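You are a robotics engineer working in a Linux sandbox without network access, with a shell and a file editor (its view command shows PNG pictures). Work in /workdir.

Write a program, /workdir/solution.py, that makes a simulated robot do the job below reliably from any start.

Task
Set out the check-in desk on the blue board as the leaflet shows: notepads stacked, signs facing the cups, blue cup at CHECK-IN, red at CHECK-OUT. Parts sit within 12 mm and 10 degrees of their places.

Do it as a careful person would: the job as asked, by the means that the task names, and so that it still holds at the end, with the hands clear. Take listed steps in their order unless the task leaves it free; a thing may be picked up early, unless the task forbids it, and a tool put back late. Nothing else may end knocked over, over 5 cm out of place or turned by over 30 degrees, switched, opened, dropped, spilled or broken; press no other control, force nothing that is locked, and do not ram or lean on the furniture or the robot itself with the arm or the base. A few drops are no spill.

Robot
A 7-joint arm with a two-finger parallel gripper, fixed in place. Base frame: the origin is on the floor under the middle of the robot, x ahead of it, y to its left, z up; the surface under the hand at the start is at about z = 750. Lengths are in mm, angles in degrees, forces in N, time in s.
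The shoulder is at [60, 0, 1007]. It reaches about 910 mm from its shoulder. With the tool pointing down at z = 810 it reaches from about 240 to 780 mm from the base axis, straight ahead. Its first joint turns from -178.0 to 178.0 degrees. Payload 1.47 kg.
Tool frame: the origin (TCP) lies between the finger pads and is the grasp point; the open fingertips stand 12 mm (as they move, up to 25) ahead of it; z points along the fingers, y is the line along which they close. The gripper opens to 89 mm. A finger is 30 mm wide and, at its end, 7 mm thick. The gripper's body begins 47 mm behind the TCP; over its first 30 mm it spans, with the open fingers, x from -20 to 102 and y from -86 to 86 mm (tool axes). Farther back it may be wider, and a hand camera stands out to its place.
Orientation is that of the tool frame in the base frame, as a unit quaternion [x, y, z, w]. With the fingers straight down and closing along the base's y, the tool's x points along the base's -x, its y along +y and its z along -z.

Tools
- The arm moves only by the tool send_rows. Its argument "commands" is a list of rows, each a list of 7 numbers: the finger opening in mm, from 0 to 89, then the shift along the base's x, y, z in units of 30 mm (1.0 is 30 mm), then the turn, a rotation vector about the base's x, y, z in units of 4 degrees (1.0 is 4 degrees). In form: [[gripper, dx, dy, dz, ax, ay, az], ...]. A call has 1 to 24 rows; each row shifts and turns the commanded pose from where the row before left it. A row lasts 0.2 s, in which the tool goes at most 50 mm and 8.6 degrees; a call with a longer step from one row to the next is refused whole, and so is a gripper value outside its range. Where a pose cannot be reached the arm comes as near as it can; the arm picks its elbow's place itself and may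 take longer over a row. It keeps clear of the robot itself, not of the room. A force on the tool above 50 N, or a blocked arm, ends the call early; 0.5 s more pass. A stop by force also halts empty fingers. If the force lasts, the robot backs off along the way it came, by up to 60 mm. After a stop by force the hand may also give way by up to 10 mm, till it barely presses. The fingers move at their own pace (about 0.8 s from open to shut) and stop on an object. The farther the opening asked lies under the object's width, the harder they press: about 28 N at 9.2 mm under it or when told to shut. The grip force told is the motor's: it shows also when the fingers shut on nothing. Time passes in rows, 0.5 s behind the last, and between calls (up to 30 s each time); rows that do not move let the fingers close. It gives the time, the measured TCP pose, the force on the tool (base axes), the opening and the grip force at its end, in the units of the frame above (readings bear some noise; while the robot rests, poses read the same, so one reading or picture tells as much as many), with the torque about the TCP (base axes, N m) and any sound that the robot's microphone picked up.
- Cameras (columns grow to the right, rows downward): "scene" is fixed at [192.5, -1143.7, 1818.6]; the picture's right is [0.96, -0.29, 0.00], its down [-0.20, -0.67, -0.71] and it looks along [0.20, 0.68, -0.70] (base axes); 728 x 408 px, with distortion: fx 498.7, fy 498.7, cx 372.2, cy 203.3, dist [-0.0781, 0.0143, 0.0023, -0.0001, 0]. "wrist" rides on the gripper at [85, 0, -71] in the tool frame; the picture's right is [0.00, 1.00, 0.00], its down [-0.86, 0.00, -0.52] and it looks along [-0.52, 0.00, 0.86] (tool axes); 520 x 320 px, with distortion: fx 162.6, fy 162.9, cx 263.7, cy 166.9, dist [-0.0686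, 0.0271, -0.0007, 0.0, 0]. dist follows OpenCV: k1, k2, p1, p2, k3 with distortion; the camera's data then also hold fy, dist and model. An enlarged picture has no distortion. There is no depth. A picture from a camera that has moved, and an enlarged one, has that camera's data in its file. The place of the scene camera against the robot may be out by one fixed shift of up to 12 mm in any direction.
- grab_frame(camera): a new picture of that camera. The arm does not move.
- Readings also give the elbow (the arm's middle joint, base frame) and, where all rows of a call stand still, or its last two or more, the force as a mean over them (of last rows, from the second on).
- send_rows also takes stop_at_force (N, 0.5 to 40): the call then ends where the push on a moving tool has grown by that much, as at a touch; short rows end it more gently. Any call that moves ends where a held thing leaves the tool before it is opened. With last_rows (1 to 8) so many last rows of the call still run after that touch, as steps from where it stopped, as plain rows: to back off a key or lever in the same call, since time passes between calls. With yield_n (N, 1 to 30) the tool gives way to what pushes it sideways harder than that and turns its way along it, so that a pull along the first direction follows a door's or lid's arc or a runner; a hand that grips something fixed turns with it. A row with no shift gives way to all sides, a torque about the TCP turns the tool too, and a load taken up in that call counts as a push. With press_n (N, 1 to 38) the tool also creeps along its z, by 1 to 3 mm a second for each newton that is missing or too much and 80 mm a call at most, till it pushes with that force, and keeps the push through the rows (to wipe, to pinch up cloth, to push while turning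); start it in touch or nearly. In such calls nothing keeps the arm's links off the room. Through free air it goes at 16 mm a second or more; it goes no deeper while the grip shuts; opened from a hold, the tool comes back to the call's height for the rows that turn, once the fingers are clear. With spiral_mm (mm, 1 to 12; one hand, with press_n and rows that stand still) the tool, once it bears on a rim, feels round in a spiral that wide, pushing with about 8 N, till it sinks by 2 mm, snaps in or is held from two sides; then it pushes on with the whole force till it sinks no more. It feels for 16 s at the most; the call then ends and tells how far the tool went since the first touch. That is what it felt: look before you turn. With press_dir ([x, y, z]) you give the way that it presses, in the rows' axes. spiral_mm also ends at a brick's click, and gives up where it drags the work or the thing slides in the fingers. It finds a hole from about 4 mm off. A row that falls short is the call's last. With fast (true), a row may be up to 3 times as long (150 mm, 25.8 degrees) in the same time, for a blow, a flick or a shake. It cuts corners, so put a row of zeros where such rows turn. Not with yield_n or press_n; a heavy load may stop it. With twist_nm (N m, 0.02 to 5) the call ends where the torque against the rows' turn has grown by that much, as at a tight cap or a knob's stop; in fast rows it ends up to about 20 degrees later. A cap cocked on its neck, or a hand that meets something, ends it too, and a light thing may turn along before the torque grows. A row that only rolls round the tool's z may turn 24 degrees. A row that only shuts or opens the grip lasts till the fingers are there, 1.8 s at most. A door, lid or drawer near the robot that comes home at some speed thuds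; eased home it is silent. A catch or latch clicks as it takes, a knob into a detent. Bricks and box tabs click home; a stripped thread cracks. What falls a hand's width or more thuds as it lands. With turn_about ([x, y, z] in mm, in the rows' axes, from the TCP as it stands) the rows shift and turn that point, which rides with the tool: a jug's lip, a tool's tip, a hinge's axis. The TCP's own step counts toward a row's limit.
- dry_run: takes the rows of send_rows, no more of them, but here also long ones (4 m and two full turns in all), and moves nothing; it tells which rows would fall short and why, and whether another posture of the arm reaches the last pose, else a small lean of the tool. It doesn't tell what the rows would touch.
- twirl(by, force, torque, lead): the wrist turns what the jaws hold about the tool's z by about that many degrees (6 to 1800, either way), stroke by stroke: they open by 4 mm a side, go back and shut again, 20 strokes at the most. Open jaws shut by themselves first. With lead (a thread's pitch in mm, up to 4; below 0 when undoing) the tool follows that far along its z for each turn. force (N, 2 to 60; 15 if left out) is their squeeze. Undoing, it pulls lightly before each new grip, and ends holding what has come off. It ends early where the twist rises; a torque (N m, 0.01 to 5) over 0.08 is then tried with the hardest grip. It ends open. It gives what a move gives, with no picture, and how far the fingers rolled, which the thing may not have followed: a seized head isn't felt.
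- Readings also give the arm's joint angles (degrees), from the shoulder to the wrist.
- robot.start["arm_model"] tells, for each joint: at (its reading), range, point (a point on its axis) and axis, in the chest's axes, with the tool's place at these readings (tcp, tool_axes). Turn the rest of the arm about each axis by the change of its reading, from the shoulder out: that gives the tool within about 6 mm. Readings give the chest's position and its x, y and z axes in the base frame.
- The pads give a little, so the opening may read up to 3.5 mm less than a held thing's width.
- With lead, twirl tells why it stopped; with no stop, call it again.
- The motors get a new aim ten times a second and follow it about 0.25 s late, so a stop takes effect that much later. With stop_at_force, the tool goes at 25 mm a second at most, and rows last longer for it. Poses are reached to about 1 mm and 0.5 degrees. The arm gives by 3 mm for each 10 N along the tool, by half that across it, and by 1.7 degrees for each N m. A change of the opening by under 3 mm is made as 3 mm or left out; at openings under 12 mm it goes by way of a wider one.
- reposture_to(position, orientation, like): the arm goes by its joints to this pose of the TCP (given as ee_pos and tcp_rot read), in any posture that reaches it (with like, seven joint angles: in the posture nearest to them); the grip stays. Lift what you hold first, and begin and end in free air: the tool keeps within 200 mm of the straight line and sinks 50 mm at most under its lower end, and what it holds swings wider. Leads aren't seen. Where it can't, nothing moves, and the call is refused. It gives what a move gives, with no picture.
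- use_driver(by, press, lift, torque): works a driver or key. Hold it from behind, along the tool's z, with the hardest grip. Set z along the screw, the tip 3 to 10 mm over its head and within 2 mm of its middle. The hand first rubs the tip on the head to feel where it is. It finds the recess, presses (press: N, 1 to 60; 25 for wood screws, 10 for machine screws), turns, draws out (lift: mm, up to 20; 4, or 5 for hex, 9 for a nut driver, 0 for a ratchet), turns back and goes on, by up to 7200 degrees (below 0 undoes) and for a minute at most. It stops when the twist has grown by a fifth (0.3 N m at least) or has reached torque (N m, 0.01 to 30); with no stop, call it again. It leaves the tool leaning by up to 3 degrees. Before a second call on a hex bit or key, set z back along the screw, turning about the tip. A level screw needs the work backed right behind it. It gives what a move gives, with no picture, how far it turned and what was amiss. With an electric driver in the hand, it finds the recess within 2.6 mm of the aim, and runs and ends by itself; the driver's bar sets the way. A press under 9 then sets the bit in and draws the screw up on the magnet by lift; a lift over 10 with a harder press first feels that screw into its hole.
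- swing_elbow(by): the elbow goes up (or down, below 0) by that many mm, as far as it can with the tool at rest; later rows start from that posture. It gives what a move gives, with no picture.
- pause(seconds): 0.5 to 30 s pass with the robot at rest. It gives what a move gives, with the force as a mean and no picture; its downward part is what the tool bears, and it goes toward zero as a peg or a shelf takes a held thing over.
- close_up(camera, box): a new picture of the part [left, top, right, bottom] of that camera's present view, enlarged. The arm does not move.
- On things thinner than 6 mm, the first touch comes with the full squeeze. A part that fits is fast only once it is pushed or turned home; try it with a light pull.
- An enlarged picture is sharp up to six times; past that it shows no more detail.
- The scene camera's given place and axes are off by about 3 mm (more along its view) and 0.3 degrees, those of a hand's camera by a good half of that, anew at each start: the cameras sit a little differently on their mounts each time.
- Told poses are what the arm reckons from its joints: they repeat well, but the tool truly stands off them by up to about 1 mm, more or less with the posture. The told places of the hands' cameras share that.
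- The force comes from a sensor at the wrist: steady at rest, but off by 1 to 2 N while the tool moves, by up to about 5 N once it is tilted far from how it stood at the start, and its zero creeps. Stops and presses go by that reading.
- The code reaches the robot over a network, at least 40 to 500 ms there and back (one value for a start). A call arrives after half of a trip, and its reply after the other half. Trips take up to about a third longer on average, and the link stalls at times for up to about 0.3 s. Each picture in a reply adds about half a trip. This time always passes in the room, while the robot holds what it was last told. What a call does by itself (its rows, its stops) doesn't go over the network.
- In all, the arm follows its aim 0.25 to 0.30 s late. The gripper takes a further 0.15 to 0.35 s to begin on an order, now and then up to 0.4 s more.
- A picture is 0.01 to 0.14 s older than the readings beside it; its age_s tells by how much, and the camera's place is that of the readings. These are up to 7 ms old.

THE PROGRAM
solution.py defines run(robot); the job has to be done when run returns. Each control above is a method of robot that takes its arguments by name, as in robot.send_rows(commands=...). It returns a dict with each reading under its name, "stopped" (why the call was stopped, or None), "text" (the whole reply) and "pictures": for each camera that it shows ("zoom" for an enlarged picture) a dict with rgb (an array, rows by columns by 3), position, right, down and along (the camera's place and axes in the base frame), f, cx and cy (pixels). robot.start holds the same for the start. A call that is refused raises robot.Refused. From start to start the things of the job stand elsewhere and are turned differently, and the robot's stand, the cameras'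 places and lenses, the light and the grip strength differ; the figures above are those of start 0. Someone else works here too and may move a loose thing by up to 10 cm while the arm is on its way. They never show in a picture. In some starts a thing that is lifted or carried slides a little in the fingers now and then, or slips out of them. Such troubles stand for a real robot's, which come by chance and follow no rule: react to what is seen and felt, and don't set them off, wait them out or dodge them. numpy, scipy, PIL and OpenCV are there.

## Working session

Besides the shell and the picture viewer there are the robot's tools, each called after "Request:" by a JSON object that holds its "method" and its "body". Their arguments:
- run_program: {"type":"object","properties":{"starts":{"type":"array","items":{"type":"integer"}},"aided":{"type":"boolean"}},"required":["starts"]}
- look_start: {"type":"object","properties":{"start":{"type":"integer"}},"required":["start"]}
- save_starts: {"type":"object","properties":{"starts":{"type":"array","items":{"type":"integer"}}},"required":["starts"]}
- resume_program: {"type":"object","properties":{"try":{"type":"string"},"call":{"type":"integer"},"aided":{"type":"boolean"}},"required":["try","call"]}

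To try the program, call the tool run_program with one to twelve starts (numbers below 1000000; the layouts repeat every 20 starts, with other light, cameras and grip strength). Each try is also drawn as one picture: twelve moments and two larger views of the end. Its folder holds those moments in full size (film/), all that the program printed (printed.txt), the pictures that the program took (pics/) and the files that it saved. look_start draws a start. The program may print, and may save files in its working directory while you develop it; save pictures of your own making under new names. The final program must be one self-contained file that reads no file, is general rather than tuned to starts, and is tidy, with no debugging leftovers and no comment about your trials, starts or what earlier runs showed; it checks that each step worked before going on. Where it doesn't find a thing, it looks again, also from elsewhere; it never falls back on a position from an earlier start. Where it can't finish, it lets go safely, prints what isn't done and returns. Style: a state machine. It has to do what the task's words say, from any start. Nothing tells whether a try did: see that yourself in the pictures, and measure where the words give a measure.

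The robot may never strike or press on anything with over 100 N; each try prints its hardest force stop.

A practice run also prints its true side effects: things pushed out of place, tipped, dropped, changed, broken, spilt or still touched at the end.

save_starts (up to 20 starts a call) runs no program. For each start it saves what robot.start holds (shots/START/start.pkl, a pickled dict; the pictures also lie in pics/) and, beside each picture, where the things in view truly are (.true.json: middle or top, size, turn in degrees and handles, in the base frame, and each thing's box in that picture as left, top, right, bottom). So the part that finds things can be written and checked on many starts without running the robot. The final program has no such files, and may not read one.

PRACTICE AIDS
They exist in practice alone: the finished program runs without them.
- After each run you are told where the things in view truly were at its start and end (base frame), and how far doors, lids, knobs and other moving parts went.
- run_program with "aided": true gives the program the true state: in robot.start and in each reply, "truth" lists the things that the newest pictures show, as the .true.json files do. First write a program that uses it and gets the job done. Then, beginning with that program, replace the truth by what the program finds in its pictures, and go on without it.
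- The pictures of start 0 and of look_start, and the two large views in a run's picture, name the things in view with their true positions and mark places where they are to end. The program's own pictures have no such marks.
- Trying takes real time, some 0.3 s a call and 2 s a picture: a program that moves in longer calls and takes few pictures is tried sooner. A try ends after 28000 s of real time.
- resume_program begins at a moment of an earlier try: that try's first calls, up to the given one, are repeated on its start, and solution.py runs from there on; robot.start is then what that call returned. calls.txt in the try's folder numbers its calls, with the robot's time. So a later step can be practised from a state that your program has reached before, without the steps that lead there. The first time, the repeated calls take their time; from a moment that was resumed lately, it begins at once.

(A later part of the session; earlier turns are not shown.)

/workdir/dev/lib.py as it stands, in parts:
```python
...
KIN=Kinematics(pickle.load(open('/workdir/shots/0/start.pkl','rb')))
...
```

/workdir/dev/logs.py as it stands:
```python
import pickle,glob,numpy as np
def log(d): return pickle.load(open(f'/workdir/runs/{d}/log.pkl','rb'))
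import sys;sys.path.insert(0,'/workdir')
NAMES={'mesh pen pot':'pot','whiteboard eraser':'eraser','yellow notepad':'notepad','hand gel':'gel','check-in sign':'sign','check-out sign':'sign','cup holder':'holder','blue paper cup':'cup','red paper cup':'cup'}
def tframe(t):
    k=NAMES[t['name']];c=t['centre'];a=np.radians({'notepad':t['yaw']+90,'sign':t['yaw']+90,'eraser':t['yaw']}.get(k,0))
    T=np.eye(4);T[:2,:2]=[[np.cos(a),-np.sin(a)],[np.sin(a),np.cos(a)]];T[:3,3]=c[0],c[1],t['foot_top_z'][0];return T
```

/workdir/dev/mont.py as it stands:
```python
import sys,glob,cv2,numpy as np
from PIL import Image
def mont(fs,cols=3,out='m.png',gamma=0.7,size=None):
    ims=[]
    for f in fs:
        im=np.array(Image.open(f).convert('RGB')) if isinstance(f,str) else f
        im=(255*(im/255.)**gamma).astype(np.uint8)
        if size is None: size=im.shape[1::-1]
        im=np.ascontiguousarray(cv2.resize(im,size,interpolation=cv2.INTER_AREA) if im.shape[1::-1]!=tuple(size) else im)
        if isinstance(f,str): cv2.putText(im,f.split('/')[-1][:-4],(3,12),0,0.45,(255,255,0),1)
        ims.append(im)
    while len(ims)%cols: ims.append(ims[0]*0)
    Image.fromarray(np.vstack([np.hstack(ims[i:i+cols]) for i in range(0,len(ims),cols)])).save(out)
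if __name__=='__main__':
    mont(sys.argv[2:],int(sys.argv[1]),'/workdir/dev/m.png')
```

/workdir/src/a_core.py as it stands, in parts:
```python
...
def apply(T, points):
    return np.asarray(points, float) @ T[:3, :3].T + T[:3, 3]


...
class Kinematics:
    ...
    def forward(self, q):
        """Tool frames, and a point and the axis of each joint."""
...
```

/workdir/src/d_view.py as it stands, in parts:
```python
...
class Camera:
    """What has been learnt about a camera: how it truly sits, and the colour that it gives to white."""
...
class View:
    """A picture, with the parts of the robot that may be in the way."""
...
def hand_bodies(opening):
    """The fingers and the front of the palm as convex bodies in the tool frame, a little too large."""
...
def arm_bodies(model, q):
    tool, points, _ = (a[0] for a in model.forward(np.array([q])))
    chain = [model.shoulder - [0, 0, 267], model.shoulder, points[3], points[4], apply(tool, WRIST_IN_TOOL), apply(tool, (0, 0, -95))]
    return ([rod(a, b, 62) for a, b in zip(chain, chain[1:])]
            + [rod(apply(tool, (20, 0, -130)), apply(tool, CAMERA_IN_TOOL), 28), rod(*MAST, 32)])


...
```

```bash
cd /workdir; cat dev/harness.py dev/lib.py build.sh; for s in 51 57 58 59 60 61; do echo == $s; grep -n -E "confirm (CHECK-OUT holder|hand gel|lower notepad|CHECK-IN holder)" runs/013_start$s/printed.txt | cut -c1-200 | head -12; done
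```

```text
# ---- development harness (never in the final file) ----
import pickle,traceback,time as _time
np.set_printoptions(suppress=True,linewidth=220)
TNAME={'pen pot':'mesh pen pot','eraser':'whiteboard eraser','lower notepad':'yellow notepad','upper notepad':'yellow notepad','CHECK-IN sign':'check-in sign','CHECK-OUT sign':'check-out sign','CHECK-IN holder':'cup holder','CHECK-OUT holder':'cup holder','blue cup':'blue paper cup','red cup':'red paper cup','hand gel':'hand gel'}
H=dict(truth=[],log=[],job=None,state='')
def true_error(name,T):
    c=[t for ts in H['truth'][-20:][::-1] for t in ts if t['name']==TNAME[name]]
    if not c: return ''
    newest=[t for ts in H['truth'][-2:] for t in ts if t['name']==TNAME[name]]
    c=newest if newest and (name[-3:] not in('pad','der') or len({str(t['centre']) for t in newest})>1) else c
    t=min(c,key=lambda t:np.linalg.norm(np.r_[t['centre'][:2],t['foot_top_z'][0]]-T[:3,3]))
    yaw=0 if name[-3:] in('pot','der','cup','gel') else wrap(yaw_of(T)-t['yaw']-90*(name!='eraser'))
    return f"ERR {np.r_[T[:3,3]-np.r_[t['centre'][:2],t['foot_top_z'][0]],yaw].round(1)}"+(f" tilt {t['tilt']}" if t['tilt'] else '')
def DBG(*a):
    if a[0]=='STATE': H['state']=f'{a[1]} {a[2]}'
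    if a[0]=='  confirm': a=a[:2]+(a[2][:3,3].round(1),)+a[3:]+(H['state'].split()[0],true_error(a[1],a[2]))
    if a[0]=='  found?' and a[3]: a=a+(true_error(a[1],flat(*a[3][0],a[3][1])),)
    print(' '.join(str(x) for x in a).replace('np.float64','').replace('array',''))
class Proxy:
    def __init__(s,r): s.r=r;s.start=r.start;s.Refused=r.Refused
    def __getattr__(s,k):
        def f(**kw):
            if k=='send_rows' and 'SABOTAGE' in globals(): kw=SABOTAGE(s.r,kw) or kw
            out=getattr(s.r,k)(**kw)
            if k=='close_up':
                a=H['job'].arm;H['truth'].append(out.get('truth',[]))
                H['log'].append(dict(tag=H['state'],pic=out['pictures']['zoom'],truth=out.get('truth',[]),tool=a.pose,q=a.joints,width=a.width,time=a.reading['time'],cam=kw['camera']))
            return out
        return f
def run(robot):
    t0=_time.process_time();job=H['job']=Job(Proxy(robot))
    if 'PREPARE' in globals(): PREPARE(job)
    try: job.run()
    except Exception: print(traceback.format_exc())
    pickle.dump(dict(log=H['log'],board=job.desk and job.desk.board,cams={k:(c.correction,c.white) for k,c in job.eyes.cameras.items()}),open('log.pkl','wb'))
    print('cpu',round(_time.process_time()-t0),'pictures',len(H['log']),'time',job.arm.reading['time'])
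    print(' '*2600)
import sys,glob,os,pickle,time,types,numpy as np,cv2
from logs import log,NAMES,tframe
from mont import mont
np.set_printoptions(suppress=True,linewidth=200)
S=types.ModuleType('S');sys.modules['S']=S;S.DBG=print
for f in sorted(glob.glob('/workdir/src/[a-g]_*.py')): exec(compile(open(f).read(),f,'exec'),S.__dict__)
globals().update({k:v for k,v in S.__dict__.items() if not k.startswith('__')})
RUNS=[os.path.basename(d) for d in sorted(glob.glob('/workdir/runs/01[01]_*'))]
KIN=Kinematics(pickle.load(open('/workdir/shots/0/start.pkl','rb')))
def is_scene(e): return e['pic']['rgb'].shape[1]>600
def mkview(e,cams):
    parts=[apply(e['tool'],b) for b in hand_bodies(e['width'])]
    if is_scene(e):
        q=KIN.postures(e['tool'])
        if len(q): parts+=S.arm_bodies(KIN,q[np.abs(q[:,4]).argmin()]) if hasattr(S,'arm_bodies') else []
    return View(e['pic'],cams['scene' if is_scene(e) else 'wrist'],parts)
def true_board(L):
    b=[t for e in L for t in e['truth'] if t['name']=='desk board'][0]['centre'];return flat(b[0],b[1],756,0)
def newcams(): return {k:Camera(np.eye(4),np.full(3,132,np.float32)) for k in('wrist','scene')}
def truecams(d,L):
    C=pickle.load(open('/workdir/dev/truecal.pkl','rb'))[d];cams=newcams();B=true_board(L)
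    for k in cams:
        cams[k].correction=small_move(C[k])
    ring_=apply(B,[[x,y,-6] for x in np.arange(-200,230,10) for y in(-285,285)]+[[x,y,-6] for y in np.arange(-270,270,10) for x in(-215,220)])
    for k in cams:
        vals=[]
        for e in L[:20]:
            if is_scene(e)==(k=='scene'):
                v=mkview(e,cams);vals.append(v.rgb[v.index(ring_)][v.shows(ring_)])
        cams[k].white=np.median(np.vstack(vals),0).astype(np.float32)
    return cams
def crop(v,T,half,mid,size=320):
    """picture patch round a part, and a function that maps base points into it"""
    c=apply(T,mid);u=v.project(c);s=size/2/(half*v.focal[0]/((c-v.frame[:3,3])@v.frame[:3,2]))
    A=np.array([[s,0,size/2-s*u[0]],[0,s,size/2-s*u[1]]])
    im=cv2.warpAffine(np.clip(v.rgb/v.camera.white*170,0,255),A,(size,size),flags=cv2.INTER_CUBIC)
    return np.clip(im,0,255).astype(np.uint8),lambda P:v.project(P)@A[:,:2].T+A[:,2]

LOOKOF={'mesh pen pot':'pot','whiteboard eraser':'eraser','yellow notepad':'notepad','hand gel':'gel','check-in sign':'CHECK-IN sign','check-out sign':'CHECK-OUT sign','cup holder':'holder','blue paper cup':'blue cup','red paper cup':'red cup'}
def things(entries):
    D={}
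    for e in entries:
        for t in e['truth']:
            if t['name'] in LOOKOF and not any(k[0]==t['name'] and np.linalg.norm(np.subtract(k[1],t['centre']))<4 for k in D): D[(t['name'],tuple(t['centre']))]=t
    out=[(LOOKOF[t['name']],tframe(t),t) for t in D.values()]
    b=[o for o in out if o[0]=='blue cup'];r=[o for o in out if o[0]=='red cup']
    if b and r and np.linalg.norm((b[0][1]-r[0][1])[:3,3])<12: out=[o for o in out if 'cup' not in o[0]]+[('nested blue cup',b[0][1],b[0][2])]
    return out
def err(T,G,k):
    d=(T-G)[:3,3];return np.r_[d,0 if k in('pot','holder','gel') or 'cup' in k else wrap(yaw_of(T)-yaw_of(G))]
def pieces(th,skip): return [(p,o[1]) for o in th if o is not skip and o[0]!='pot' for p in LOOKS[o[0]]]
def draw(v,k,T,half=None,size=320,others=()):
    look=LOOKS[k];m=middle_of(look);half=half or 1.25*max(np.linalg.norm(p.corners-m,axis=1).max() for p in look)
    im,f=crop(v,T,half,m,size);tr,_=trace_part(v,look,T,4,list(others))
    if tr:
        fits=(tr.strengths*np.exp(-.5*(tr.places/np.maximum(tr.scale,.8)[:,None])**2)).max(1)
        for u,s in zip(f(tr.points),fits): cv2.circle(im,tuple(u.round().astype(int).tolist()),1,(255,0,255) if s<.25 else (0,255,0),-1)
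    return im
#!/bin/bash
# ./build.sh dev [extra files]  -> solution.py with harness;  ./build.sh final -> stripped
cd /workdir
if [ "$1" = dev ]; then shift; cat src/[a-g]_*.py dev/harness.py "$@" > solution.py
else cat src/[a-g]_*.py | grep -v '^ *DBG(' > solution.py; fi
python3 -m py_compile solution.py && wc -l solution.py
== 51
102:  confirm lower notepad [349.6 399.2 789.6] 0.74 0.9 1.8 [1.5 0.4] APPROACH ERR [-0.4 -0.8 -0.4  0.1]
106:  confirm lower notepad [349.6 399.3 789.8] 0.74 0.9 1.55 [0.2 0.1] TAKE ERR [-0.4 -0.7 -0.2  0.1]
131:  confirm lower notepad [541.6  -0.7 780.1] 0.76 0.97 1.52 [0.9 0.3] VERIFY ERR [-0.4 -0.7  0.1  0.2]
223:  confirm CHECK-IN holder [700.8  55.7 749.8] 0.7 0.74 1.93 [0.9 0. ] APPROACH ERR [-0.2 -0.3 -0.2  0. ]
227:  confirm CHECK-IN holder [700.7  56.2 750. ] 0.68 0.51 1.36 [0.6 0. ] TAKE ERR [-0.3  0.2  0.   0. ]
239:  confirm CHECK-IN holder [304.1 150.2 756.2] 0.69 0.86 1.79 [0.7 0. ] VERIFY ERR [-0.9  0.2  0.2  0. ]
248:  confirm CHECK-OUT holder [720.  -59.8 750.2] 0.68 0.68 1.78 [0.8 0. ] APPROACH ERR [-1.   0.2  0.2  0. ]
252:  confirm CHECK-OUT holder [720.2 -60.1 750.7] 0.69 0.38 1.27 [0.7 0. ] TAKE ERR [-0.8 -0.1  0.7  0. ]
271:  confirm CHECK-OUT holder [720.  -60.1 750.3] 0.69 0.69 1.79 [0.6 0. ] APPROACH ERR [-1.  -0.1  0.3  0. ]
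275:  confirm CHECK-OUT holder [720.3 -59.8 750.8] 0.71 0.41 1.29 [0.6 0. ] TAKE ERR [-0.7  0.2  0.8  0. ]
294:  confirm CHECK-OUT holder [719.9 -59.6 750.3] 0.68 0.68 1.77 [0.8 0. ] APPROACH ERR [-1.1  0.4  0.3  0. ]
298:  confirm CHECK-OUT holder [720.5 -60.  750.7] 0.72 0.39 1.28 [0.8 0. ] TAKE ERR [-0.5  0.   0.7  0. ]
== 57
97:  confirm lower notepad [ 330.  -531.1  789.6] 0.69 0.97 1.85 [1.8 0.2] APPROACH ERR [-1.  -2.1 -0.4 -0.5]
101:  confirm lower notepad [ 329.6 -531.3  789.5] 0.74 0.97 1.55 [0.5 0.2] TAKE ERR [-1.4 -2.3 -0.5 -0.7]
126:  confirm lower notepad [ 541.8 -100.   780.4] 0.73 0.9 1.35 [1.2 0.2] VERIFY ERR [-0.2 -1.   0.4 -0.3]
217:  confirm CHECK-IN holder [726.7 -35.1 750.5] 0.69 0.67 2.0 [0.9 0. ] APPROACH ERR [-0.3 -1.1  0.5  0. ]
221:  confirm CHECK-IN holder [726.9 -35.2 750.4] 0.69 0.6 1.54 [0.3 0. ] TAKE ERR [-0.1 -1.2  0.4  0. ]
233:  confirm CHECK-IN holder [304.1  50.1 755.9] 0.68 0.84 1.5 [0.7 0. ] VERIFY ERR [-0.9  1.1 -0.1  0. ]
241:  confirm CHECK-OUT holder [ 723.8 -156.   750.4] 0.66 0.62 1.67 [0.5 0. ] APPROACH ERR [-1.2 -1.   0.4  0. ]
245:  confirm CHECK-OUT holder [ 724.  -155.5  750.5] 0.69 0.32 1.21 [0.6 0. ] TAKE ERR [-1.  -0.5  0.5  0. ]
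264:  confirm CHECK-OUT holder [ 723.8 -156.2  750.3] 0.68 0.59 1.7 [0.8 0. ] APPROACH ERR [-1.2 -1.2  0.3  0. ]
268:  confirm CHECK-OUT holder [ 724.  -155.4  750.4] 0.7 0.35 1.19 [0.8 0. ] TAKE ERR [-1.  -0.4  0.4  0. ]
287:  confirm CHECK-OUT holder [ 723.8 -155.8  750.5] 0.68 0.58 1.66 [0.8 0. ] APPROACH ERR [-1.2 -0.8  0.5  0. ]
291:  confirm CHECK-OUT holder [ 724.1 -155.5  750.5] 0.69 0.3 1.2 [0.4 0. ] TAKE ERR [-0.9 -0.5  0.5  0. ]
== 58
101:  confirm lower notepad [345.2 425.1 788.8] 0.72 0.98 1.99 [3.5 0.1] APPROACH ERR [ 2.2 -1.9 -1.2  0.2]
105:  confirm lower notepad [345.  425.1 788.9] 0.79 0.98 1.58 [0.3 0.1] TAKE ERR [ 2.  -1.9 -1.1  0.2]
130:  confirm lower notepad [542.6  -0.5 780.1] 0.71 0.91 1.46 [0.5 0.2] VERIFY ERR [-0.4 -1.5  0.1 -0.3]
223:  confirm CHECK-IN holder [744.1  88.  750.5] 0.68 0.69 1.68 [0.4 0. ] APPROACH ERR [ 0.1 -0.   0.5  0. ]
227:  confirm CHECK-IN holder [744.1  88.4 750.5] 0.69 0.43 1.27 [0.5 0. ] TAKE ERR [0.1 0.4 0.5 0. ]
246:  confirm CHECK-IN holder [743.8  88.2 750.4] 0.68 0.69 1.69 [0.3 0. ] APPROACH ERR [-0.2  0.2  0.4  0. ]
250:  confirm CHECK-IN holder [744.1  88.4 750.3] 0.7 0.45 1.28 [0.4 0. ] TAKE ERR [0.1 0.4 0.3 0. ]
262:  confirm CHECK-IN holder [305.7 150.1 756.1] 0.65 0.87 1.73 [0.2 0. ] VERIFY ERR [-0.3  1.1  0.1  0. ]
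270:  confirm CHECK-OUT holder [744.1 -66.5 750.4] 0.66 0.63 1.77 [0.3 0. ] APPROACH ERR [ 0.1 -0.5  0.4  0. ]
274:  confirm CHECK-OUT holder [744.2 -66.1 750.3] 0.64 0.42 1.35 [0.3 0. ] TAKE ERR [ 0.2 -0.1  0.3  0. ]
293:  confirm CHECK-OUT holder [744.  -67.  750.1] 0.67 0.61 1.77 [0.9 0. ] APPROACH ERR [-0.  -1.   0.1  0. ]
297:  confirm CHECK-OUT holder [744.1 -66.4 750.1] 0.66 0.39 1.39 [0.7 0. ] TAKE ERR [ 0.1 -0.4  0.1  0. ]
== 59
97:  confirm lower notepad [331.4 401.6 790. ] 0.77 0.97 1.78 [1.3 0.2] APPROACH ERR [ 0.4  1.6  0.  -0.6]
101:  confirm lower notepad [331.1 401.3 790.2] 0.8 0.97 1.47 [0.5 0.1] TAKE ERR [ 0.1  1.3  0.2 -0.5]
126:  confirm lower notepad [542.3  -0.8 780.3] 0.73 0.96 1.39 [0.5 0.4] VERIFY ERR [-0.7  0.2  0.3  0.3]
217:  confirm CHECK-IN holder [728.1  71.2 750.3] 0.68 0.85 1.77 [1. 0.] APPROACH ERR [0.1 0.2 0.3 0. ]
221:  confirm CHECK-IN holder [728.5  71.1 750.4] 0.67 0.66 1.34 [0.4 0. ] TAKE ERR [0.5 0.1 0.4 0. ]
233:  confirm CHECK-IN holder [306.1 150.2 756.5] 0.71 0.86 1.77 [0.9 0. ] VERIFY ERR [0.1 0.2 0.5 0. ]
241:  confirm CHECK-OUT holder [707.2 -59.6 750.1] 0.7 0.71 1.85 [1.1 0. ] APPROACH ERR [0.2 0.4 0.1 0. ]
245:  confirm CHECK-OUT holder [707.3 -60.2 750.4] 0.71 0.43 1.39 [0.7 0. ] TAKE ERR [ 0.3 -0.2  0.4  0. ]
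257:  confirm CHECK-OUT holder [ 305.  -150.2  756.2] 0.72 0.87 1.64 [0.3 0. ] VERIFY ERR [-0.  -0.2  0.2  0. ]
312:  confirm hand gel [ 740.8 -178.6  749.8] 0.51 0.89 1.72 [0.4 0. ] APPROACH ERR [-0.2  0.4 -0.2  0. ]
316:  confirm hand gel [ 739.2 -178.1  749.7] 0.47 0.63 1.23 [1.7 0. ] TAKE ERR [-1.8  0.9 -0.3  0. ]
335:  confirm hand gel [ 741.  -178.3  749.5] 0.5 0.89 1.71 [0.7 0. ] APPROACH ERR [-0.   0.7 -0.5  0. ]
== 60
126:  confirm lower notepad [ 334.2 -527.9  789.6] 0.75 0.98 1.84 [2.7 0.2] APPROACH ERR [-0.8  2.1 -0.4  0.2]
130:  confirm lower notepad [ 334.  -527.9  789.5] 0.76 0.98 1.61 [0.2 0.1] TAKE ERR [-1.   2.1 -0.5  0.2]
155:  confirm lower notepad [ 542.9 -102.   780.7] 0.75 0.97 1.45 [2.6 0.5] VERIFY ERR [-0.1  1.   0.7  0.5]
247:  confirm CHECK-IN holder [707.9 -14.4 749.9] 0.67 0.93 1.78 [0.5 0. ] APPROACH ERR [-0.1  0.6 -0.1  0. ]
251:  confirm CHECK-IN holder [707.8 -14.5 750. ] 0.67 0.67 1.31 [0.2 0. ] TAKE ERR [-0.2  0.5  0.   0. ]
263:  confirm CHECK-IN holder [305.4  50.3 756.2] 0.68 0.91 1.79 [1.2 0. ] VERIFY ERR [-0.6  0.3  0.2  0. ]
271:  confirm CHECK-OUT holder [ 691.8 -159.6  750.1] 0.65 0.82 1.66 [0.6 0. ] APPROACH ERR [-0.2  0.4  0.1  0. ]
275:  confirm CHECK-OUT holder [ 691.8 -160.2  750.4] 0.63 0.44 1.17 [0.7 0. ] TAKE ERR [-0.2 -0.2  0.4  0. ]
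294:  confirm CHECK-OUT holder [ 691.6 -159.5  750. ] 0.66 0.82 1.66 [0.5 0. ] APPROACH ERR [-0.4  0.5  0.   0. ]
298:  confirm CHECK-OUT holder [ 691.8 -160.1  750.3] 0.63 0.42 1.16 [0.7 0. ] TAKE ERR [-0.2 -0.1  0.3  0. ]
317:  confirm CHECK-OUT holder [ 691.7 -159.4  750. ] 0.66 0.8 1.66 [0.6 0. ] APPROACH ERR [-0.3  0.6 -0.   0. ]
321:  confirm CHECK-OUT holder [ 691.9 -160.7  750.5] 0.63 0.44 1.19 [1.3 0. ] TAKE ERR [-0.1 -0.7  0.5  0. ]
== 61
101:  confirm lower notepad [ 335.2 -473.9  789.8] 0.57 0.45 1.54 [1.  0.1] APPROACH ERR [ 0.2  1.1 -0.2 -0.2]
117:  confirm lower notepad [ 335.5 -474.1  789.4] 0.55 0.44 1.54 [0.7 0.4] APPROACH ERR [ 0.5  0.9 -0.6 -0.3]
133:  confirm lower notepad [ 335.7 -474.3  789.3] 0.54 0.45 1.54 [0.9 0.5] APPROACH ERR [ 0.7  0.7 -0.7 -0.4]
149:  confirm lower notepad [ 335.7 -474.3  789.2] 0.55 0.45 1.53 [0.9 0.6] APPROACH ERR [ 0.7  0.7 -0.8 -0.5]
165:  confirm lower notepad [ 335.6 -474.1  789.5] 0.55 0.46 1.54 [1.1 0.6] APPROACH ERR [ 0.6  0.9 -0.5 -0.5]
229:  confirm CHECK-IN holder [721.3  43.6 750.5] 0.72 0.75 2.0 [0.7 0. ] APPROACH ERR [ 0.3 -1.4  0.5  0. ]
233:  confirm CHECK-IN holder [721.7  44.3 750.5] 0.68 0.69 1.53 [0.8 0. ] TAKE ERR [ 0.7 -0.7  0.5  0. ]
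245:  confirm CHECK-IN holder [306.6 101.3 756.2] 0.7 0.82 2.0 [1.6 0. ] VERIFY ERR [0.6 0.3 0.2 0. ]
254:  confirm CHECK-OUT holder [ 714.2 -127.   750.2] 0.68 0.77 1.81 [0.6 0. ] APPROACH ERR [ 0.2 -1.   0.2  0. ]
258:  confirm CHECK-OUT holder [ 714.1 -126.9  750.2] 0.7 0.57 1.46 [0.2 0. ] TAKE ERR [ 0.1 -0.9  0.2  0. ]
270:  confirm CHECK-OUT holder [ 306.1 -199.2  756.1] 0.71 0.74 1.79 [1. 0.] VERIFY ERR [ 1.1 -0.2  0.1  0. ]
326:  confirm hand gel [ 691.5 -203.8  749.8] 0.56 0.88 1.89 [0.2 0. ] APPROACH ERR [ 0.5  0.2 -0.2  0. ]
```

```bash
cd /workdir/dev; ls ../runs/013_start57; du -sh ../runs; df -h /workdir | tail -1; cat > lib2.py <<'EOF'
from lib import *
def load(run):
    d=pickle.load(open(f'/workdir/runs/{run}/log.pkl','rb'))
    cams={k:Camera(*v) for k,v in d['cams'].items()}
    return d['log'],d['board'],cams
def vw(e,cams):
    b=[apply(e['tool'],x) for x in hand_bodies(e['width'])]
    if e['cam']=='scene': b+=arm_bodies(KIN,e['q'])
    return View(e['pic'],cams[e['cam']],b)
def rgb8(v,g=170): return np.clip(v.rgb/v.camera.white*g,0,255).astype(np.uint8)
def grid(ims,n,path='/workdir/dev/m.png',w=None):
    w=w or max(i.shape[1] for i in ims);ims=[cv2.resize(i,(w,int(i.shape[0]*w/i.shape[1]))) for i in ims];h=max(i.shape[0] for i in ims)
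    ims=[np.pad(i,((0,h-i.shape[0]),(0,0),(0,0))) for i in ims]
    while len(ims)%n: ims.append(np.zeros_like(ims[0]))
    cv2.imwrite(path,np.vstack([np.hstack(ims[i:i+n]) for i in range(0,len(ims),n)])[...,::-1])
EOF
cat > t13.py <<'EOF'
from lib2 import *
ims=[]
for run,tag in (('013_start57','TAKE CHECK-OUT holder'),('013_start59','TAKE hand gel'),('013_start61','APPROACH lower notepad')):
    L,B,cams=load(run)
    es=[e for e in L if e['tag']==tag][:2]
    for e in es:
        v=vw(e,cams);im=rgb8(v);im[~v.unhidden]=im[~v.unhidden]*[0.7,1,0.7];ims.append(im)
        print(run,e['cam'],cams[e['cam']].white)
grid(ims,2,w=620)
EOF
python3 t13.py
```

```text
calls.txt
film
film.png
log.pkl
pics
printed.txt
solution.py
3.6G	../runs
/dev/vda        252G  4.9G   77G   7% /
013_start57 wrist [122.39905  113.38108  103.080536]
013_start57 scene [141.20663 135.0907  123.19719]
013_start59 wrist [123.454865 126.28718  128.77052 ]
013_start59 scene [126.85236 129.66754 132.94278]
013_start61 wrist [132.54547  126.21427  114.763084]
013_start61 scene [ 97.36722  100.06236   97.001816]
```

View /workdir/dev/m.png

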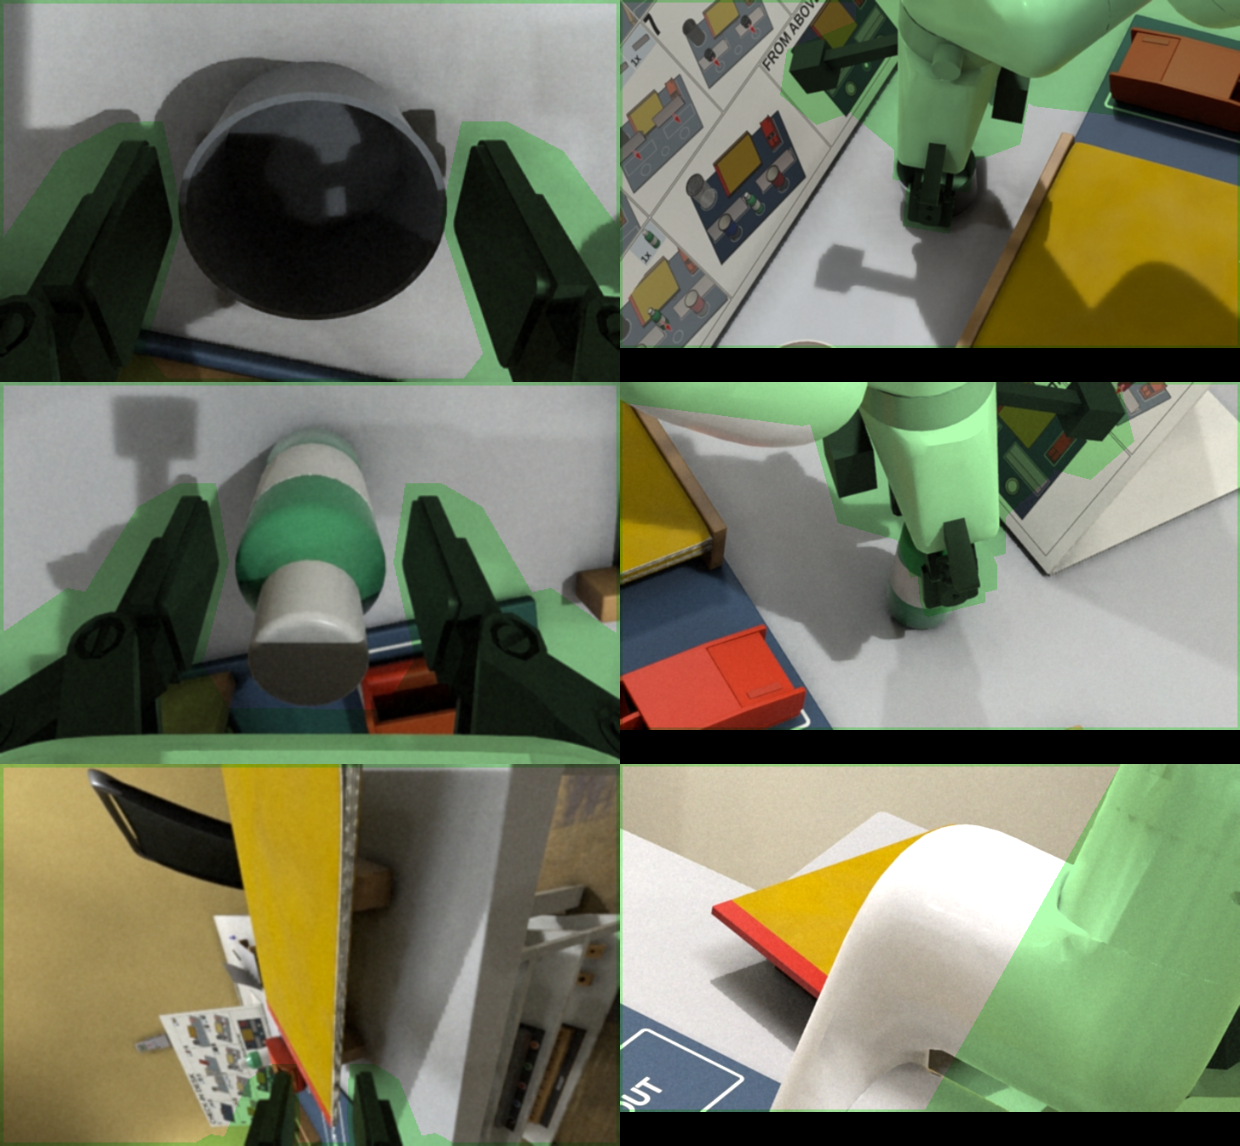

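```bash
cd /workdir; grep -v -E "^  (at|repo) " runs/013_start55/printed.txt | cut -c1-210 | awk '/STATE APPROACH pen pot/ && !a {a=1} a' | head -24; echo ......;  grep -v -E "^  (at|repo) " runs/013_start55/printed.txt | cut -c1-250 | grep -n -A22 "STATE CARRY red cup" | head -70
```

```text
STATE APPROACH pen pot 40.6
  plans 1 [(0.1, 0.0, 26, [0.04, 0.04, -1.0], [-31.0, -31.0, 94.0], [-47.0, 29.0, -1.0, 86.0, 4.0, 65.0, -4.0])]
  grip 26 -> 26.1 0.1 F [-1.   0.1 -0.5] [0.04, -0.16, -0.05] [366.5, 256.9, 1060.1]
  confirm pen pot [ 511.2 -407.7  749.1] 0.6 1.0 1.9 [1.2 0.1] APPROACH ERR [-0.8  0.3 -0.9  0. ]
STATE TAKE pen pot 68.4
stopped: stopped in row 6: the force on the tool changed by as much as was asked; the commanded pose now lies on the row's line, as far along as the tool got [480.1, -439.4, 875.7] [-0.1 -0.4  1.2]
take: stopped in row 6: the force on the tool changed by as much as was asked; the commanded pose now lies on the row's line, as far along as the tool got
STATE RECOVER pen pot 72.6
  grip 26 -> 26.1 0.3 F [ 0.  -0.4  1.3] [-0.01, -0.02, 0.01] [480.0, -439.4, 875.7]
STATE CHOOSE pen pot 75.6
STATE SEARCH pen pot 75.6
  found? pen pot False (([ 499.1, -411.8,  749.1]), (0.0), (0.11), 0.57, (4.9)) ERR [-10.9  28.2  -0.9   0. ]
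  search pen pot [([509.0, -438.0, 750.0], (0.63), 0.99), ([886.0, 446.0, 750.0], (0.13), 1.0), ([572.0, 489.0, 750.0], (0.21), 0.93), ([878.0, 532.0, 750.0], (0.19), 1.0), ([597.0, 476.0, 750.0], (0.22), 0.96)
  found? pen pot True (([ 509.5, -437.8,  750.2]), (0.0), (0.63), 0.99, (4.7)) ERR [-0.5  2.2  0.2  0. ]
STATE CHOOSE pen pot 83.7
STATE APPROACH pen pot 83.7
  plans 1 [(0.1, 0.0, 26, [0.04, 0.04, -1.0], [-31.0, -31.0, 94.0], [-49.0, 34.0, -1.0, 78.0, 4.0, 69.0, -6.0])]
  grip 26 -> 26.1 0.1 F [-0.5 -0.7 -0.1] [0.08, -0.06, 0.07] [465.3, -234.4, 1059.8]
  confirm pen pot [ 509.  -438.5  749.9] 0.62 1.0 1.9 [0.9 0.1] APPROACH ERR [-1.   1.5 -0.1  0. ]
STATE TAKE pen pot 90.8
  confirm pen pot [ 508.9 -438.9  749.5] 0.56 1.0 1.49 [0.6 0.1] TAKE ERR [-1.1  1.1 -0.5  0. ]
  grip 0 -> 6.3 27.3 F [-0.4 -0.4  0.3] [0.02, 0.0, 0.01] [477.7, -470.2, 843.7]
STATE CARRY pen pot 100.0
STATE SET_DOWN pen pot 110.1
......
192:STATE CARRY red cup 476.7
193-stopped: stopped in row 18: the held thing left the tool; the commanded pose is now the measured one [337.5, -116.4, 916.9] [ 0.1 -0.6  0.1]
194-carry: stopped in row 18: the held thing left the tool; the commanded pose is now the measured one
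195-STATE RECOVER red cup 482.6
196-  grip 80 -> 79.5 0.0 F [ 0.2 -0.3  0. ] [0.06, 0.07, 0.0] [337.3, -116.3, 916.8]
197-STATE CHOOSE red cup 485.5
198-STATE SEARCH red cup 485.5
199-  found? red cup False (([ 345.1, -112.7,  756.2]), (-3.5), (0.15), 0.08, (5.7)) ERR [  4.1 -36.7   0.2   0. ]
200-  found? blue cup False (([ 345.1, -112.7,  747.8]), (-3.5), (0.15), 0.02, (5.7)) ERR [  40.1 -212.7  -12.2    0. ]
201-  search red cup [([497.0, -195.0, 756.0], (0.2), 0.02), ([571.0, -214.0, 756.0], (0.28), 0.48)]
202-  found? red cup True (([ 571.4, -214. ,  756. ]), (0.0), (0.28), 0.48, (1.0)) ERR [ 230.4 -138.     0.     0. ]
203-  search blue cup [([300.0, 94.0, 760.0], (0.43), 0.49), ([300.0, 93.0, 760.0], (0.43), 0.49), ([304.0, 100.0, 760.0], (0.35), 0.82)]
204-  found? blue cup True (([303.9, 100.3, 760.1]), (0.0), (0.35), 0.82, (2.6)) ERR [-1.1  0.3  0.1  0. ]
205-  found? red cup False (([ 347.1, -114.7,  756.3]), (-3.5), (0.14), 0.13, (9.3)) ERR [  6.1 -38.7   0.3   0. ]
206-  found? blue cup False (([ 347.3, -112.2,  747.9]), (-3.5), (0.13), 0.01, (9.3)) ERR [  42.3 -212.2  -12.1    0. ]
207-  search red cup []
208-  found? red cup True None
209-  search blue cup [([303.0, 100.0, 760.0], (0.41), 0.82), ([304.0, 101.0, 760.0], (0.41), 0.82), ([304.0, 101.0, 760.0], (0.41), 0.82)]
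210-  found? blue cup True (([303.7, 100.6, 759.5]), (0.0), (0.41), 0.82, (6.1)) ERR [-1.3  0.6 -0.5  0. ]
211-STATE CHOOSE red cup 538.3
212-STATE APPROACH red cup 538.3
213-  plans 1 [(0.2, 0.0, 80, [0.0, -0.0, -1.0], [-0.0, 0.0, 93.0], [21.0, -39.0, 1.0, 161.0, 1.0, 58.0, 7.0])]
214-  grip 80 -> 79.5 0.0 F [-0.8 -0.2 -0.7] [0.08, -0.14, -0.03] [366.4, 256.2, 1059.3]
--
232:STATE CARRY red cup 611.5
233-STATE SET_DOWN red cup 616.2
234-  grip 80 -> 79.9 0.1 F [-0.2 -0.2 -0.4] [0.04, 0.0, 0.01] [303.1, -199.2, 852.3]
235-STATE VERIFY red cup 623.0
236-  confirm red cup [ 303.7 -200.   760.5] 0.76 0.74 1.5 [0.8 0. ] VERIFY ERR [-0.3 -0.   0.5  0. ]
237-STATE CHOOSE red cup 623.0
238-STATE APPROACH hand gel 623.0
239-  plans 7 [(2.9, 0.0, 62, [-0.0, -0.0, -1.0], [0.0, 0.0, 75.0], [-18.0, 43.0, -1.0, 64.0, 1.0, 73.0, -3.0])]
240-  grip 62 -> 62.0 0.1 F [ 0.  -0.1 -0.3] [0.03, 0.02, 0.0] [303.6, -198.9, 897.6]
241-  confirm hand gel [ 693.4 -206.8  749.7] 0.57 0.89 1.87 [1.2 0. ] APPROACH ERR [-0.6  0.2 -0.3  0. ]
242-STATE TAKE hand gel 632.1
243-  confirm hand gel [ 693.7 -207.3  749.7] 0.48 0.62 1.27 [0.6 0. ] TAKE ERR [-0.3 -0.3 -0.3  0. ]
244-  grip 30 -> 41.2 28.1 F [-0.2 -0.1 -0.2] [0.04, 0.0, 0.0] [693.6, -207.2, 824.0]
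245-STATE CARRY hand gel 640.8
246-STATE SET_DOWN hand gel 647.9
247-stopped: stopped in row 4: the force on the tool changed by as much as was asked; the commanded pose now lies on the row's line, as far along as the tool got [304.8, -49.8, 847.3] [-0.5  0.  -0.1]
248-  grip 62 -> 62.4 0.1 F [-0.2  0.  -0.3] [0.0, -0.02, 0.01] [304.1, -49.1, 847.2]
249-STATE VERIFY hand gel 652.9
250-  confirm hand gel [302.8 -50.5 756.1] 0.55 0.89 1.75 [1.8 0. ] VERIFY ERR [-0.2  0.5  0.1  0. ]
251-STATE CHOOSE hand gel 652.9
252-STATE INSPECT hand gel 652.9
253-  found? pen pot False (([559. , 150.3, 755.2]), (61.1), (0.55), 1.0, (6.2)) ERR [-1.   0.3 -0.8  0. ]
254-  found? eraser False (([ 559.7, -247.4,  756.3]), (-0.7), (0.6), 0.93, (6.7)) ERR [-0.3  2.6  0.3 -0.7]
```

```bash
cd /workdir; grep -v -E "^  (at|repo) " runs/013_start52/printed.txt | cut -c1-210 | grep -A22 "STATE APPROACH eraser" | head -26; echo; grep -v -E "^  (at|repo) " runs/013_start60/printed.txt | cut -c1-210 | grep -A14 "STATE CARRY eraser" | head -20; echo;  grep -v -E "^  (at|repo) " runs/013_start53/printed.txt | cut -c1-210 | grep -A12 "STATE APPROACH pen pot" | head -14; cat runs/013_start55/calls.txt | tail -3
```

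```text
STATE APPROACH eraser 101.8
  plans 1 [(0.7, 0.0, 72, [0.0, -0.0, -1.0], [0.0, 0.0, 34.0], [19.0, 12.0, -1.0, 122.0, 0.0, 46.0, 8.0])]
  grip 72 -> 72.4 0.1 F [-0.3  0.1  0.1] [-0.01, -0.04, -0.01] [542.1, 40.9, 924.2]
  confirm eraser [522.4 154.  750.6] 0.68 0.96 1.91 [0.9 0.3] APPROACH ERR [-0.6 -0.   0.6 -0.4]
STATE TAKE eraser 109.2
stopped: stopped in row 7: the force on the tool changed by as much as was asked; the commanded pose now lies on the row's line, as far along as the tool got [522.6, 154.6, 806.0] [-0.3  0.3  1.1]
take: stopped in row 7: the force on the tool changed by as much as was asked; the commanded pose now lies on the row's line, as far along as the tool got
STATE RECOVER eraser 114.9
  grip 72 -> 72.4 0.6 F [0.1 0.4 0.8] [-0.06, 0.0, -0.01] [522.8, 154.4, 805.9]
STATE CHOOSE eraser 118.5
STATE SEARCH eraser 118.5
  found? eraser False (([511.5, 141.7, 750.5]), (2.1), (0.19), 0.67, (6.4)) ERR [-5.5 16.7  0.5 -8.9]
  search eraser [([511.0, 123.0, 750.0], (0.5), 0.94), ([513.0, 122.0, 750.0], (0.23), 0.81), ([510.0, 63.0, 750.0], (0.18), 0.5), ([513.0, 112.0, 750.0], (0.23), 0.74), ([549.0, 132.0, 750.0], (0.34), 0.56)]
  found? eraser True (([510.6, 123.5, 749.8]), (11.6), (0.5), 0.94, (6.2)) ERR [-6.4 -1.5 -0.2  0.6]
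STATE CHOOSE eraser 141.2
STATE APPROACH eraser 141.2
  plans 1 [(3.5, 2.5, 72, [0.21, -0.0, -0.98], [-12.0, 0.0, 33.0], [16.0, 1.0, -0.0, 141.0, -2.0, 26.0, 6.0])]
  grip 72 -> 72.4 0.0 F [-0.1  0.2  0.3] [-0.02, -0.01, -0.01] [429.3, 199.6, 1019.8]
  confirm eraser [515.8 124.9 750.4] 0.68 0.95 1.91 [5.4 1. ] APPROACH ERR [-1.2 -0.1  0.4 -0.4]
STATE TAKE eraser 154.1
  confirm eraser [513.5 123.8 750.3] 0.62 0.93 1.64 [2.6 0. ] TAKE ERR [-3.5 -1.2  0.3 -0.4]
  grip 40 -> 51.9 28.8 F [-0.3  0.1  0. ] [0.0, -0.03, 0.0] [501.3, 121.2, 784.2]
STATE CARRY eraser 165.2
STATE SET_DOWN eraser 178.3
stopped: stopped in row 6: the force on the tool changed by as much as was asked; the commanded pose now lies on the row's line, as far along as the tool got [547.2, -399.2, 790.4] [ 0.1 -0.3  0.5]
  grip 72 -> 72.4 0.0 F [-0.5  0.   0.1] [0.01, -0.07, -0.01] [547.1, -399.2, 790.4]

STATE CARRY eraser 94.9
stopped: stopped in row 5: the held thing left the tool; the commanded pose is now the measured one [532.2, 251.3, 857.3] [ 0.  -0.2 -0.3]
carry: stopped in row 5: the held thing left the tool; the commanded pose is now the measured one
STATE RECOVER eraser 98.7
  grip 72 -> 72.3 0.1 F [-0.1 -0.1 -0.3] [0.02, -0.03, 0.0] [532.2, 251.5, 857.5]
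STATE CHOOSE eraser 101.5
STATE SEARCH eraser 101.5
  found? eraser False (([534.1, 264.8, 750. ]), (-1.3), (0.27), 0.83, (5.1)) ERR [-0.9 -6.2  0.  -7.3]
  search eraser [([534.0, 271.0, 750.0], (0.6), 0.94), ([533.0, 280.0, 750.0], (0.23), 0.73), ([538.0, 256.0, 750.0], (0.19), 0.74), ([552.0, 238.0, 750.0], (0.11), 0.42), ([494.0, 268.0, 750.0], (0.34), 0.37)]
  found? eraser True (([534.3, 271.5, 749.6]), (5.8), (0.6), 0.94, (5.1)) ERR [-0.7  0.5 -0.4 -0.2]
STATE CHOOSE eraser 108.1
STATE APPROACH eraser 108.1
  plans 1 [(0.6, 0.0, 72, [0.0, -0.0, -1.0], [0.0, 0.0, 34.0], [31.0, 22.0, -1.0, 108.0, 1.0, 50.0, 24.0])]
  grip 72 -> 72.3 0.0 F [-0.5  0.6  0. ] [-0.07, -0.07, -0.07] [362.4, 253.3, 1059.9]
  confirm eraser [534.4 271.3 750. ] 0.68 0.98 1.92 [0.5 0.3] APPROACH ERR [-0.6  0.3  0.  -0.5]
--
STATE CARRY eraser 122.4
STATE SET_DOWN eraser 134.5
stopped: stopped in row 7: the force on the tool changed by as much as was asked; the commanded pose now lies on the row's line, as far along as the tool got [559.9, -299.7, 790.6] [ 0.1 -0.3  0.7]
  grip 72 -> 72.3 0.1 F [-0.1 -0.1  0. ] [0.0, -0.04, 0.0] [559.9, -299.6, 790.7]

STATE APPROACH pen pot 34.0
  plans 1 [(0.4, 0.0, 26, [0.06, 0.02, -1.0], [-42.0, -11.0, 94.0], [-51.0, 34.0, -1.0, 78.0, 4.0, 67.0, 22.0])]
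  grip 26 -> 25.9 0.0 F [-0.7  0.5  0.3] [-0.07, -0.04, -0.05] [367.3, 256.6, 1059.3]
  confirm pen pot [ 506.4 -472.3  749.7] 0.17 0.11 1.65 [8.3 0. ] APPROACH ERR [-58.6  25.7  -0.3   0. ]
STATE SEARCH pen pot 62.0
  found? pen pot False (([ 519.2, -476.5,  749.8]), (0.0), (0.09), 0.25, (5.0)) ERR [-45.8  21.5  -0.2   0. ]
  search pen pot [([563.0, -498.0, 750.0], (0.58), 1.0), ([612.0, -772.0, 750.0], (0.15), 0.8), ([870.0, -602.0, 750.0], (0.12), 0.79), ([726.0, -589.0, 750.0], (0.15), 0.61), ([675.0, -661.0, 750.0], (0.16), 0
  found? pen pot True (([ 563.5, -498.1,  750.2]), (-0.0), (0.58), 1.0, (5.0)) ERR [-1.5 -0.1  0.2  0. ]
STATE CHOOSE pen pot 70.6
STATE APPROACH pen pot 70.6
  plans 1 [(2.1, 1.5, 26, [0.19, -0.11, -0.98], [9.0, 43.0, 94.0], [-42.0, 36.0, -1.0, 78.0, 3.0, 54.0, -29.0])]
  grip 26 -> 25.9 0.1 F [-0.3 -0.3  0.2] [0.05, -0.01, 0.04] [484.3, -295.4, 1060.1]
  confirm pen pot [ 563.6 -498.7  749.9] 0.64 1.0 1.88 [0.7 0. ] APPROACH ERR [-1.4 -0.7 -0.1  0. ]
STATE TAKE pen pot 77.2
578 763.0 s close_up
579 763.1 s close_up
580 763.2 s close_up
```

View /workdir/runs/013_start55/film.png

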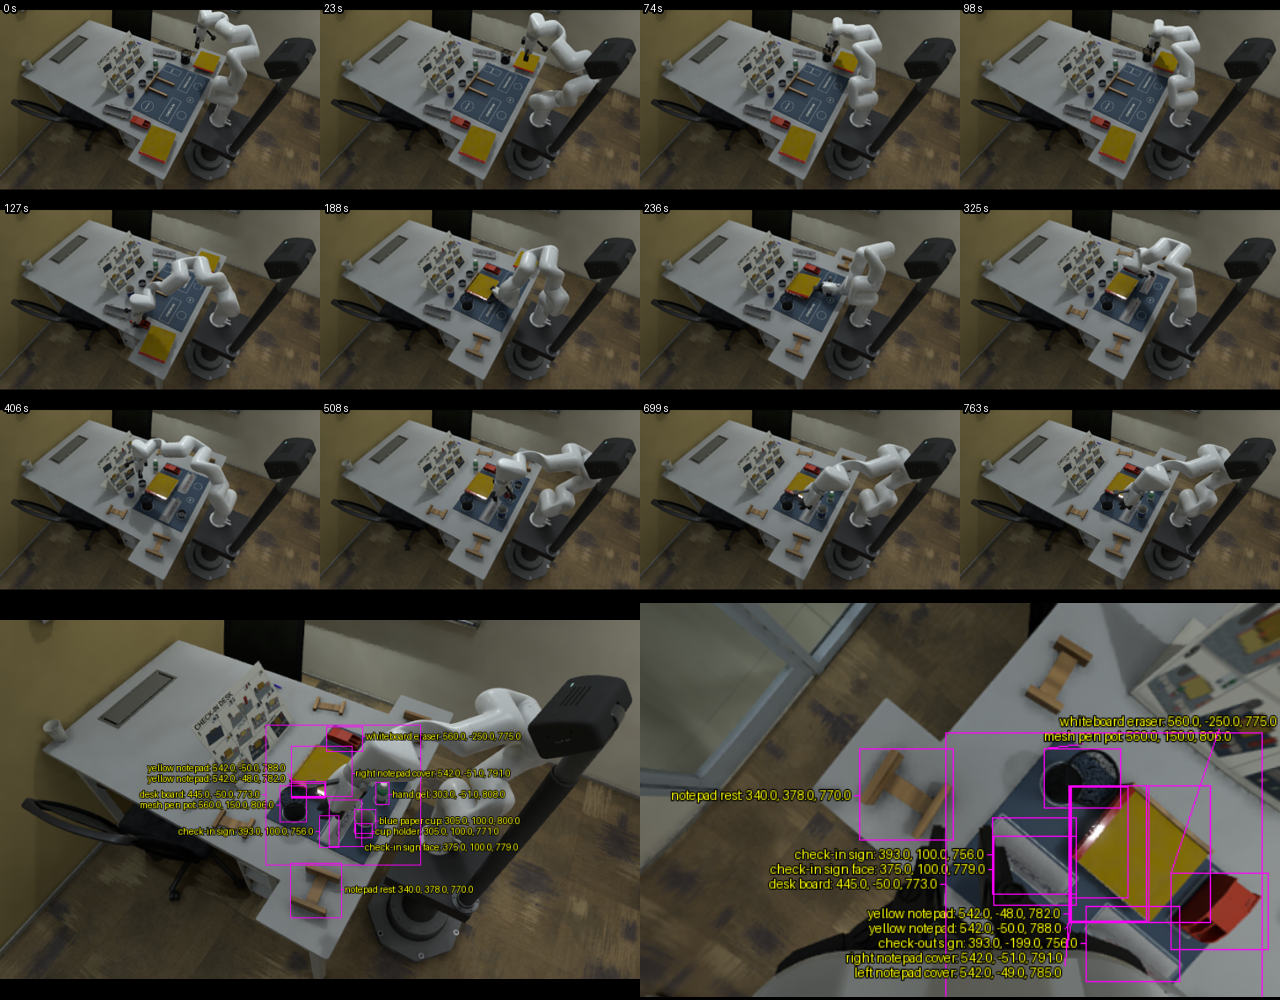

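```bash
cd /workdir/dev; cat > t14.py <<'EOF'
from lib2 import *
ims=[]
q=np.array([[0,0,0,90,0,90,0.]]);T,P,A=KIN.forward(q);print(T[0][:3,3].round(),P[0].round(),A[0].round(2),sep='\n')
for s in (50,53,57,61,52,58):
    L,B,cams=load(f'013_start{s}')
    e=[e for e in L if e['cam']=='scene' and e['tag'].startswith('SURVEY')][0]
    st=pickle.load(open(f'/workdir/shots/{s%20}/start.pkl','rb'))
    v=View(st['pictures']['scene'],Camera(np.eye(4),np.ones(3)),arm_bodies(KIN,np.array(st['joint angles']))) if s in(50,53) else vw(e,cams)
    im=np.clip(v.rgb*1.2,0,255).astype(np.uint8);im[~v.unhidden]=im[~v.unhidden]*[0.7,1,0.7];ims.append(im)
grid(ims,2,w=728)
print(L[5]['truth'][:3])
EOF
python3 t14.py
```

```text
[ 531.   -0. 1131.]
[[  60.   -0. 1007.]
 [  60.   -0. 1007.]
 [  60.   -0. 1300.]
 [ 113.   -0. 1300.]
 [ 455.   -0. 1378.]
 [ 455.   -0. 1378.]
 [ 531.   -0. 1281.]]
[[ 0.  0.  1.]
 [ 0.  1.  0.]
 [ 0. -0.  1.]
 [ 0.  1.  0.]
 [ 1. -0. -0.]
 [ 0.  1. -0.]
 [-0. -0. -1.]]
[{'name': 'mesh pen pot', 'centre': [512.0, -364.0, 800.0], 'size': [91.0, 91.0, 100.0], 'yaw': -88.0, 'tilt': 0, 'foot_top_z': [750.0, 850.0]}, {'name': 'whiteboard eraser', 'centre': [529.0, 356.0, 769.0], 'size': [139.0, 52.0, 38.0], 'yaw': 9.0, 'tilt': 0, 'foot_top_z': [750.0, 788.0]}, {'name': 'yellow notepad', 'centre': [343.0, 427.0, 792.0], 'size': [210.0, 177.0, 5.0], 'yaw': -93.0, 'tilt': 0, 'foot_top_z': [790.0, 795.0]}]
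```

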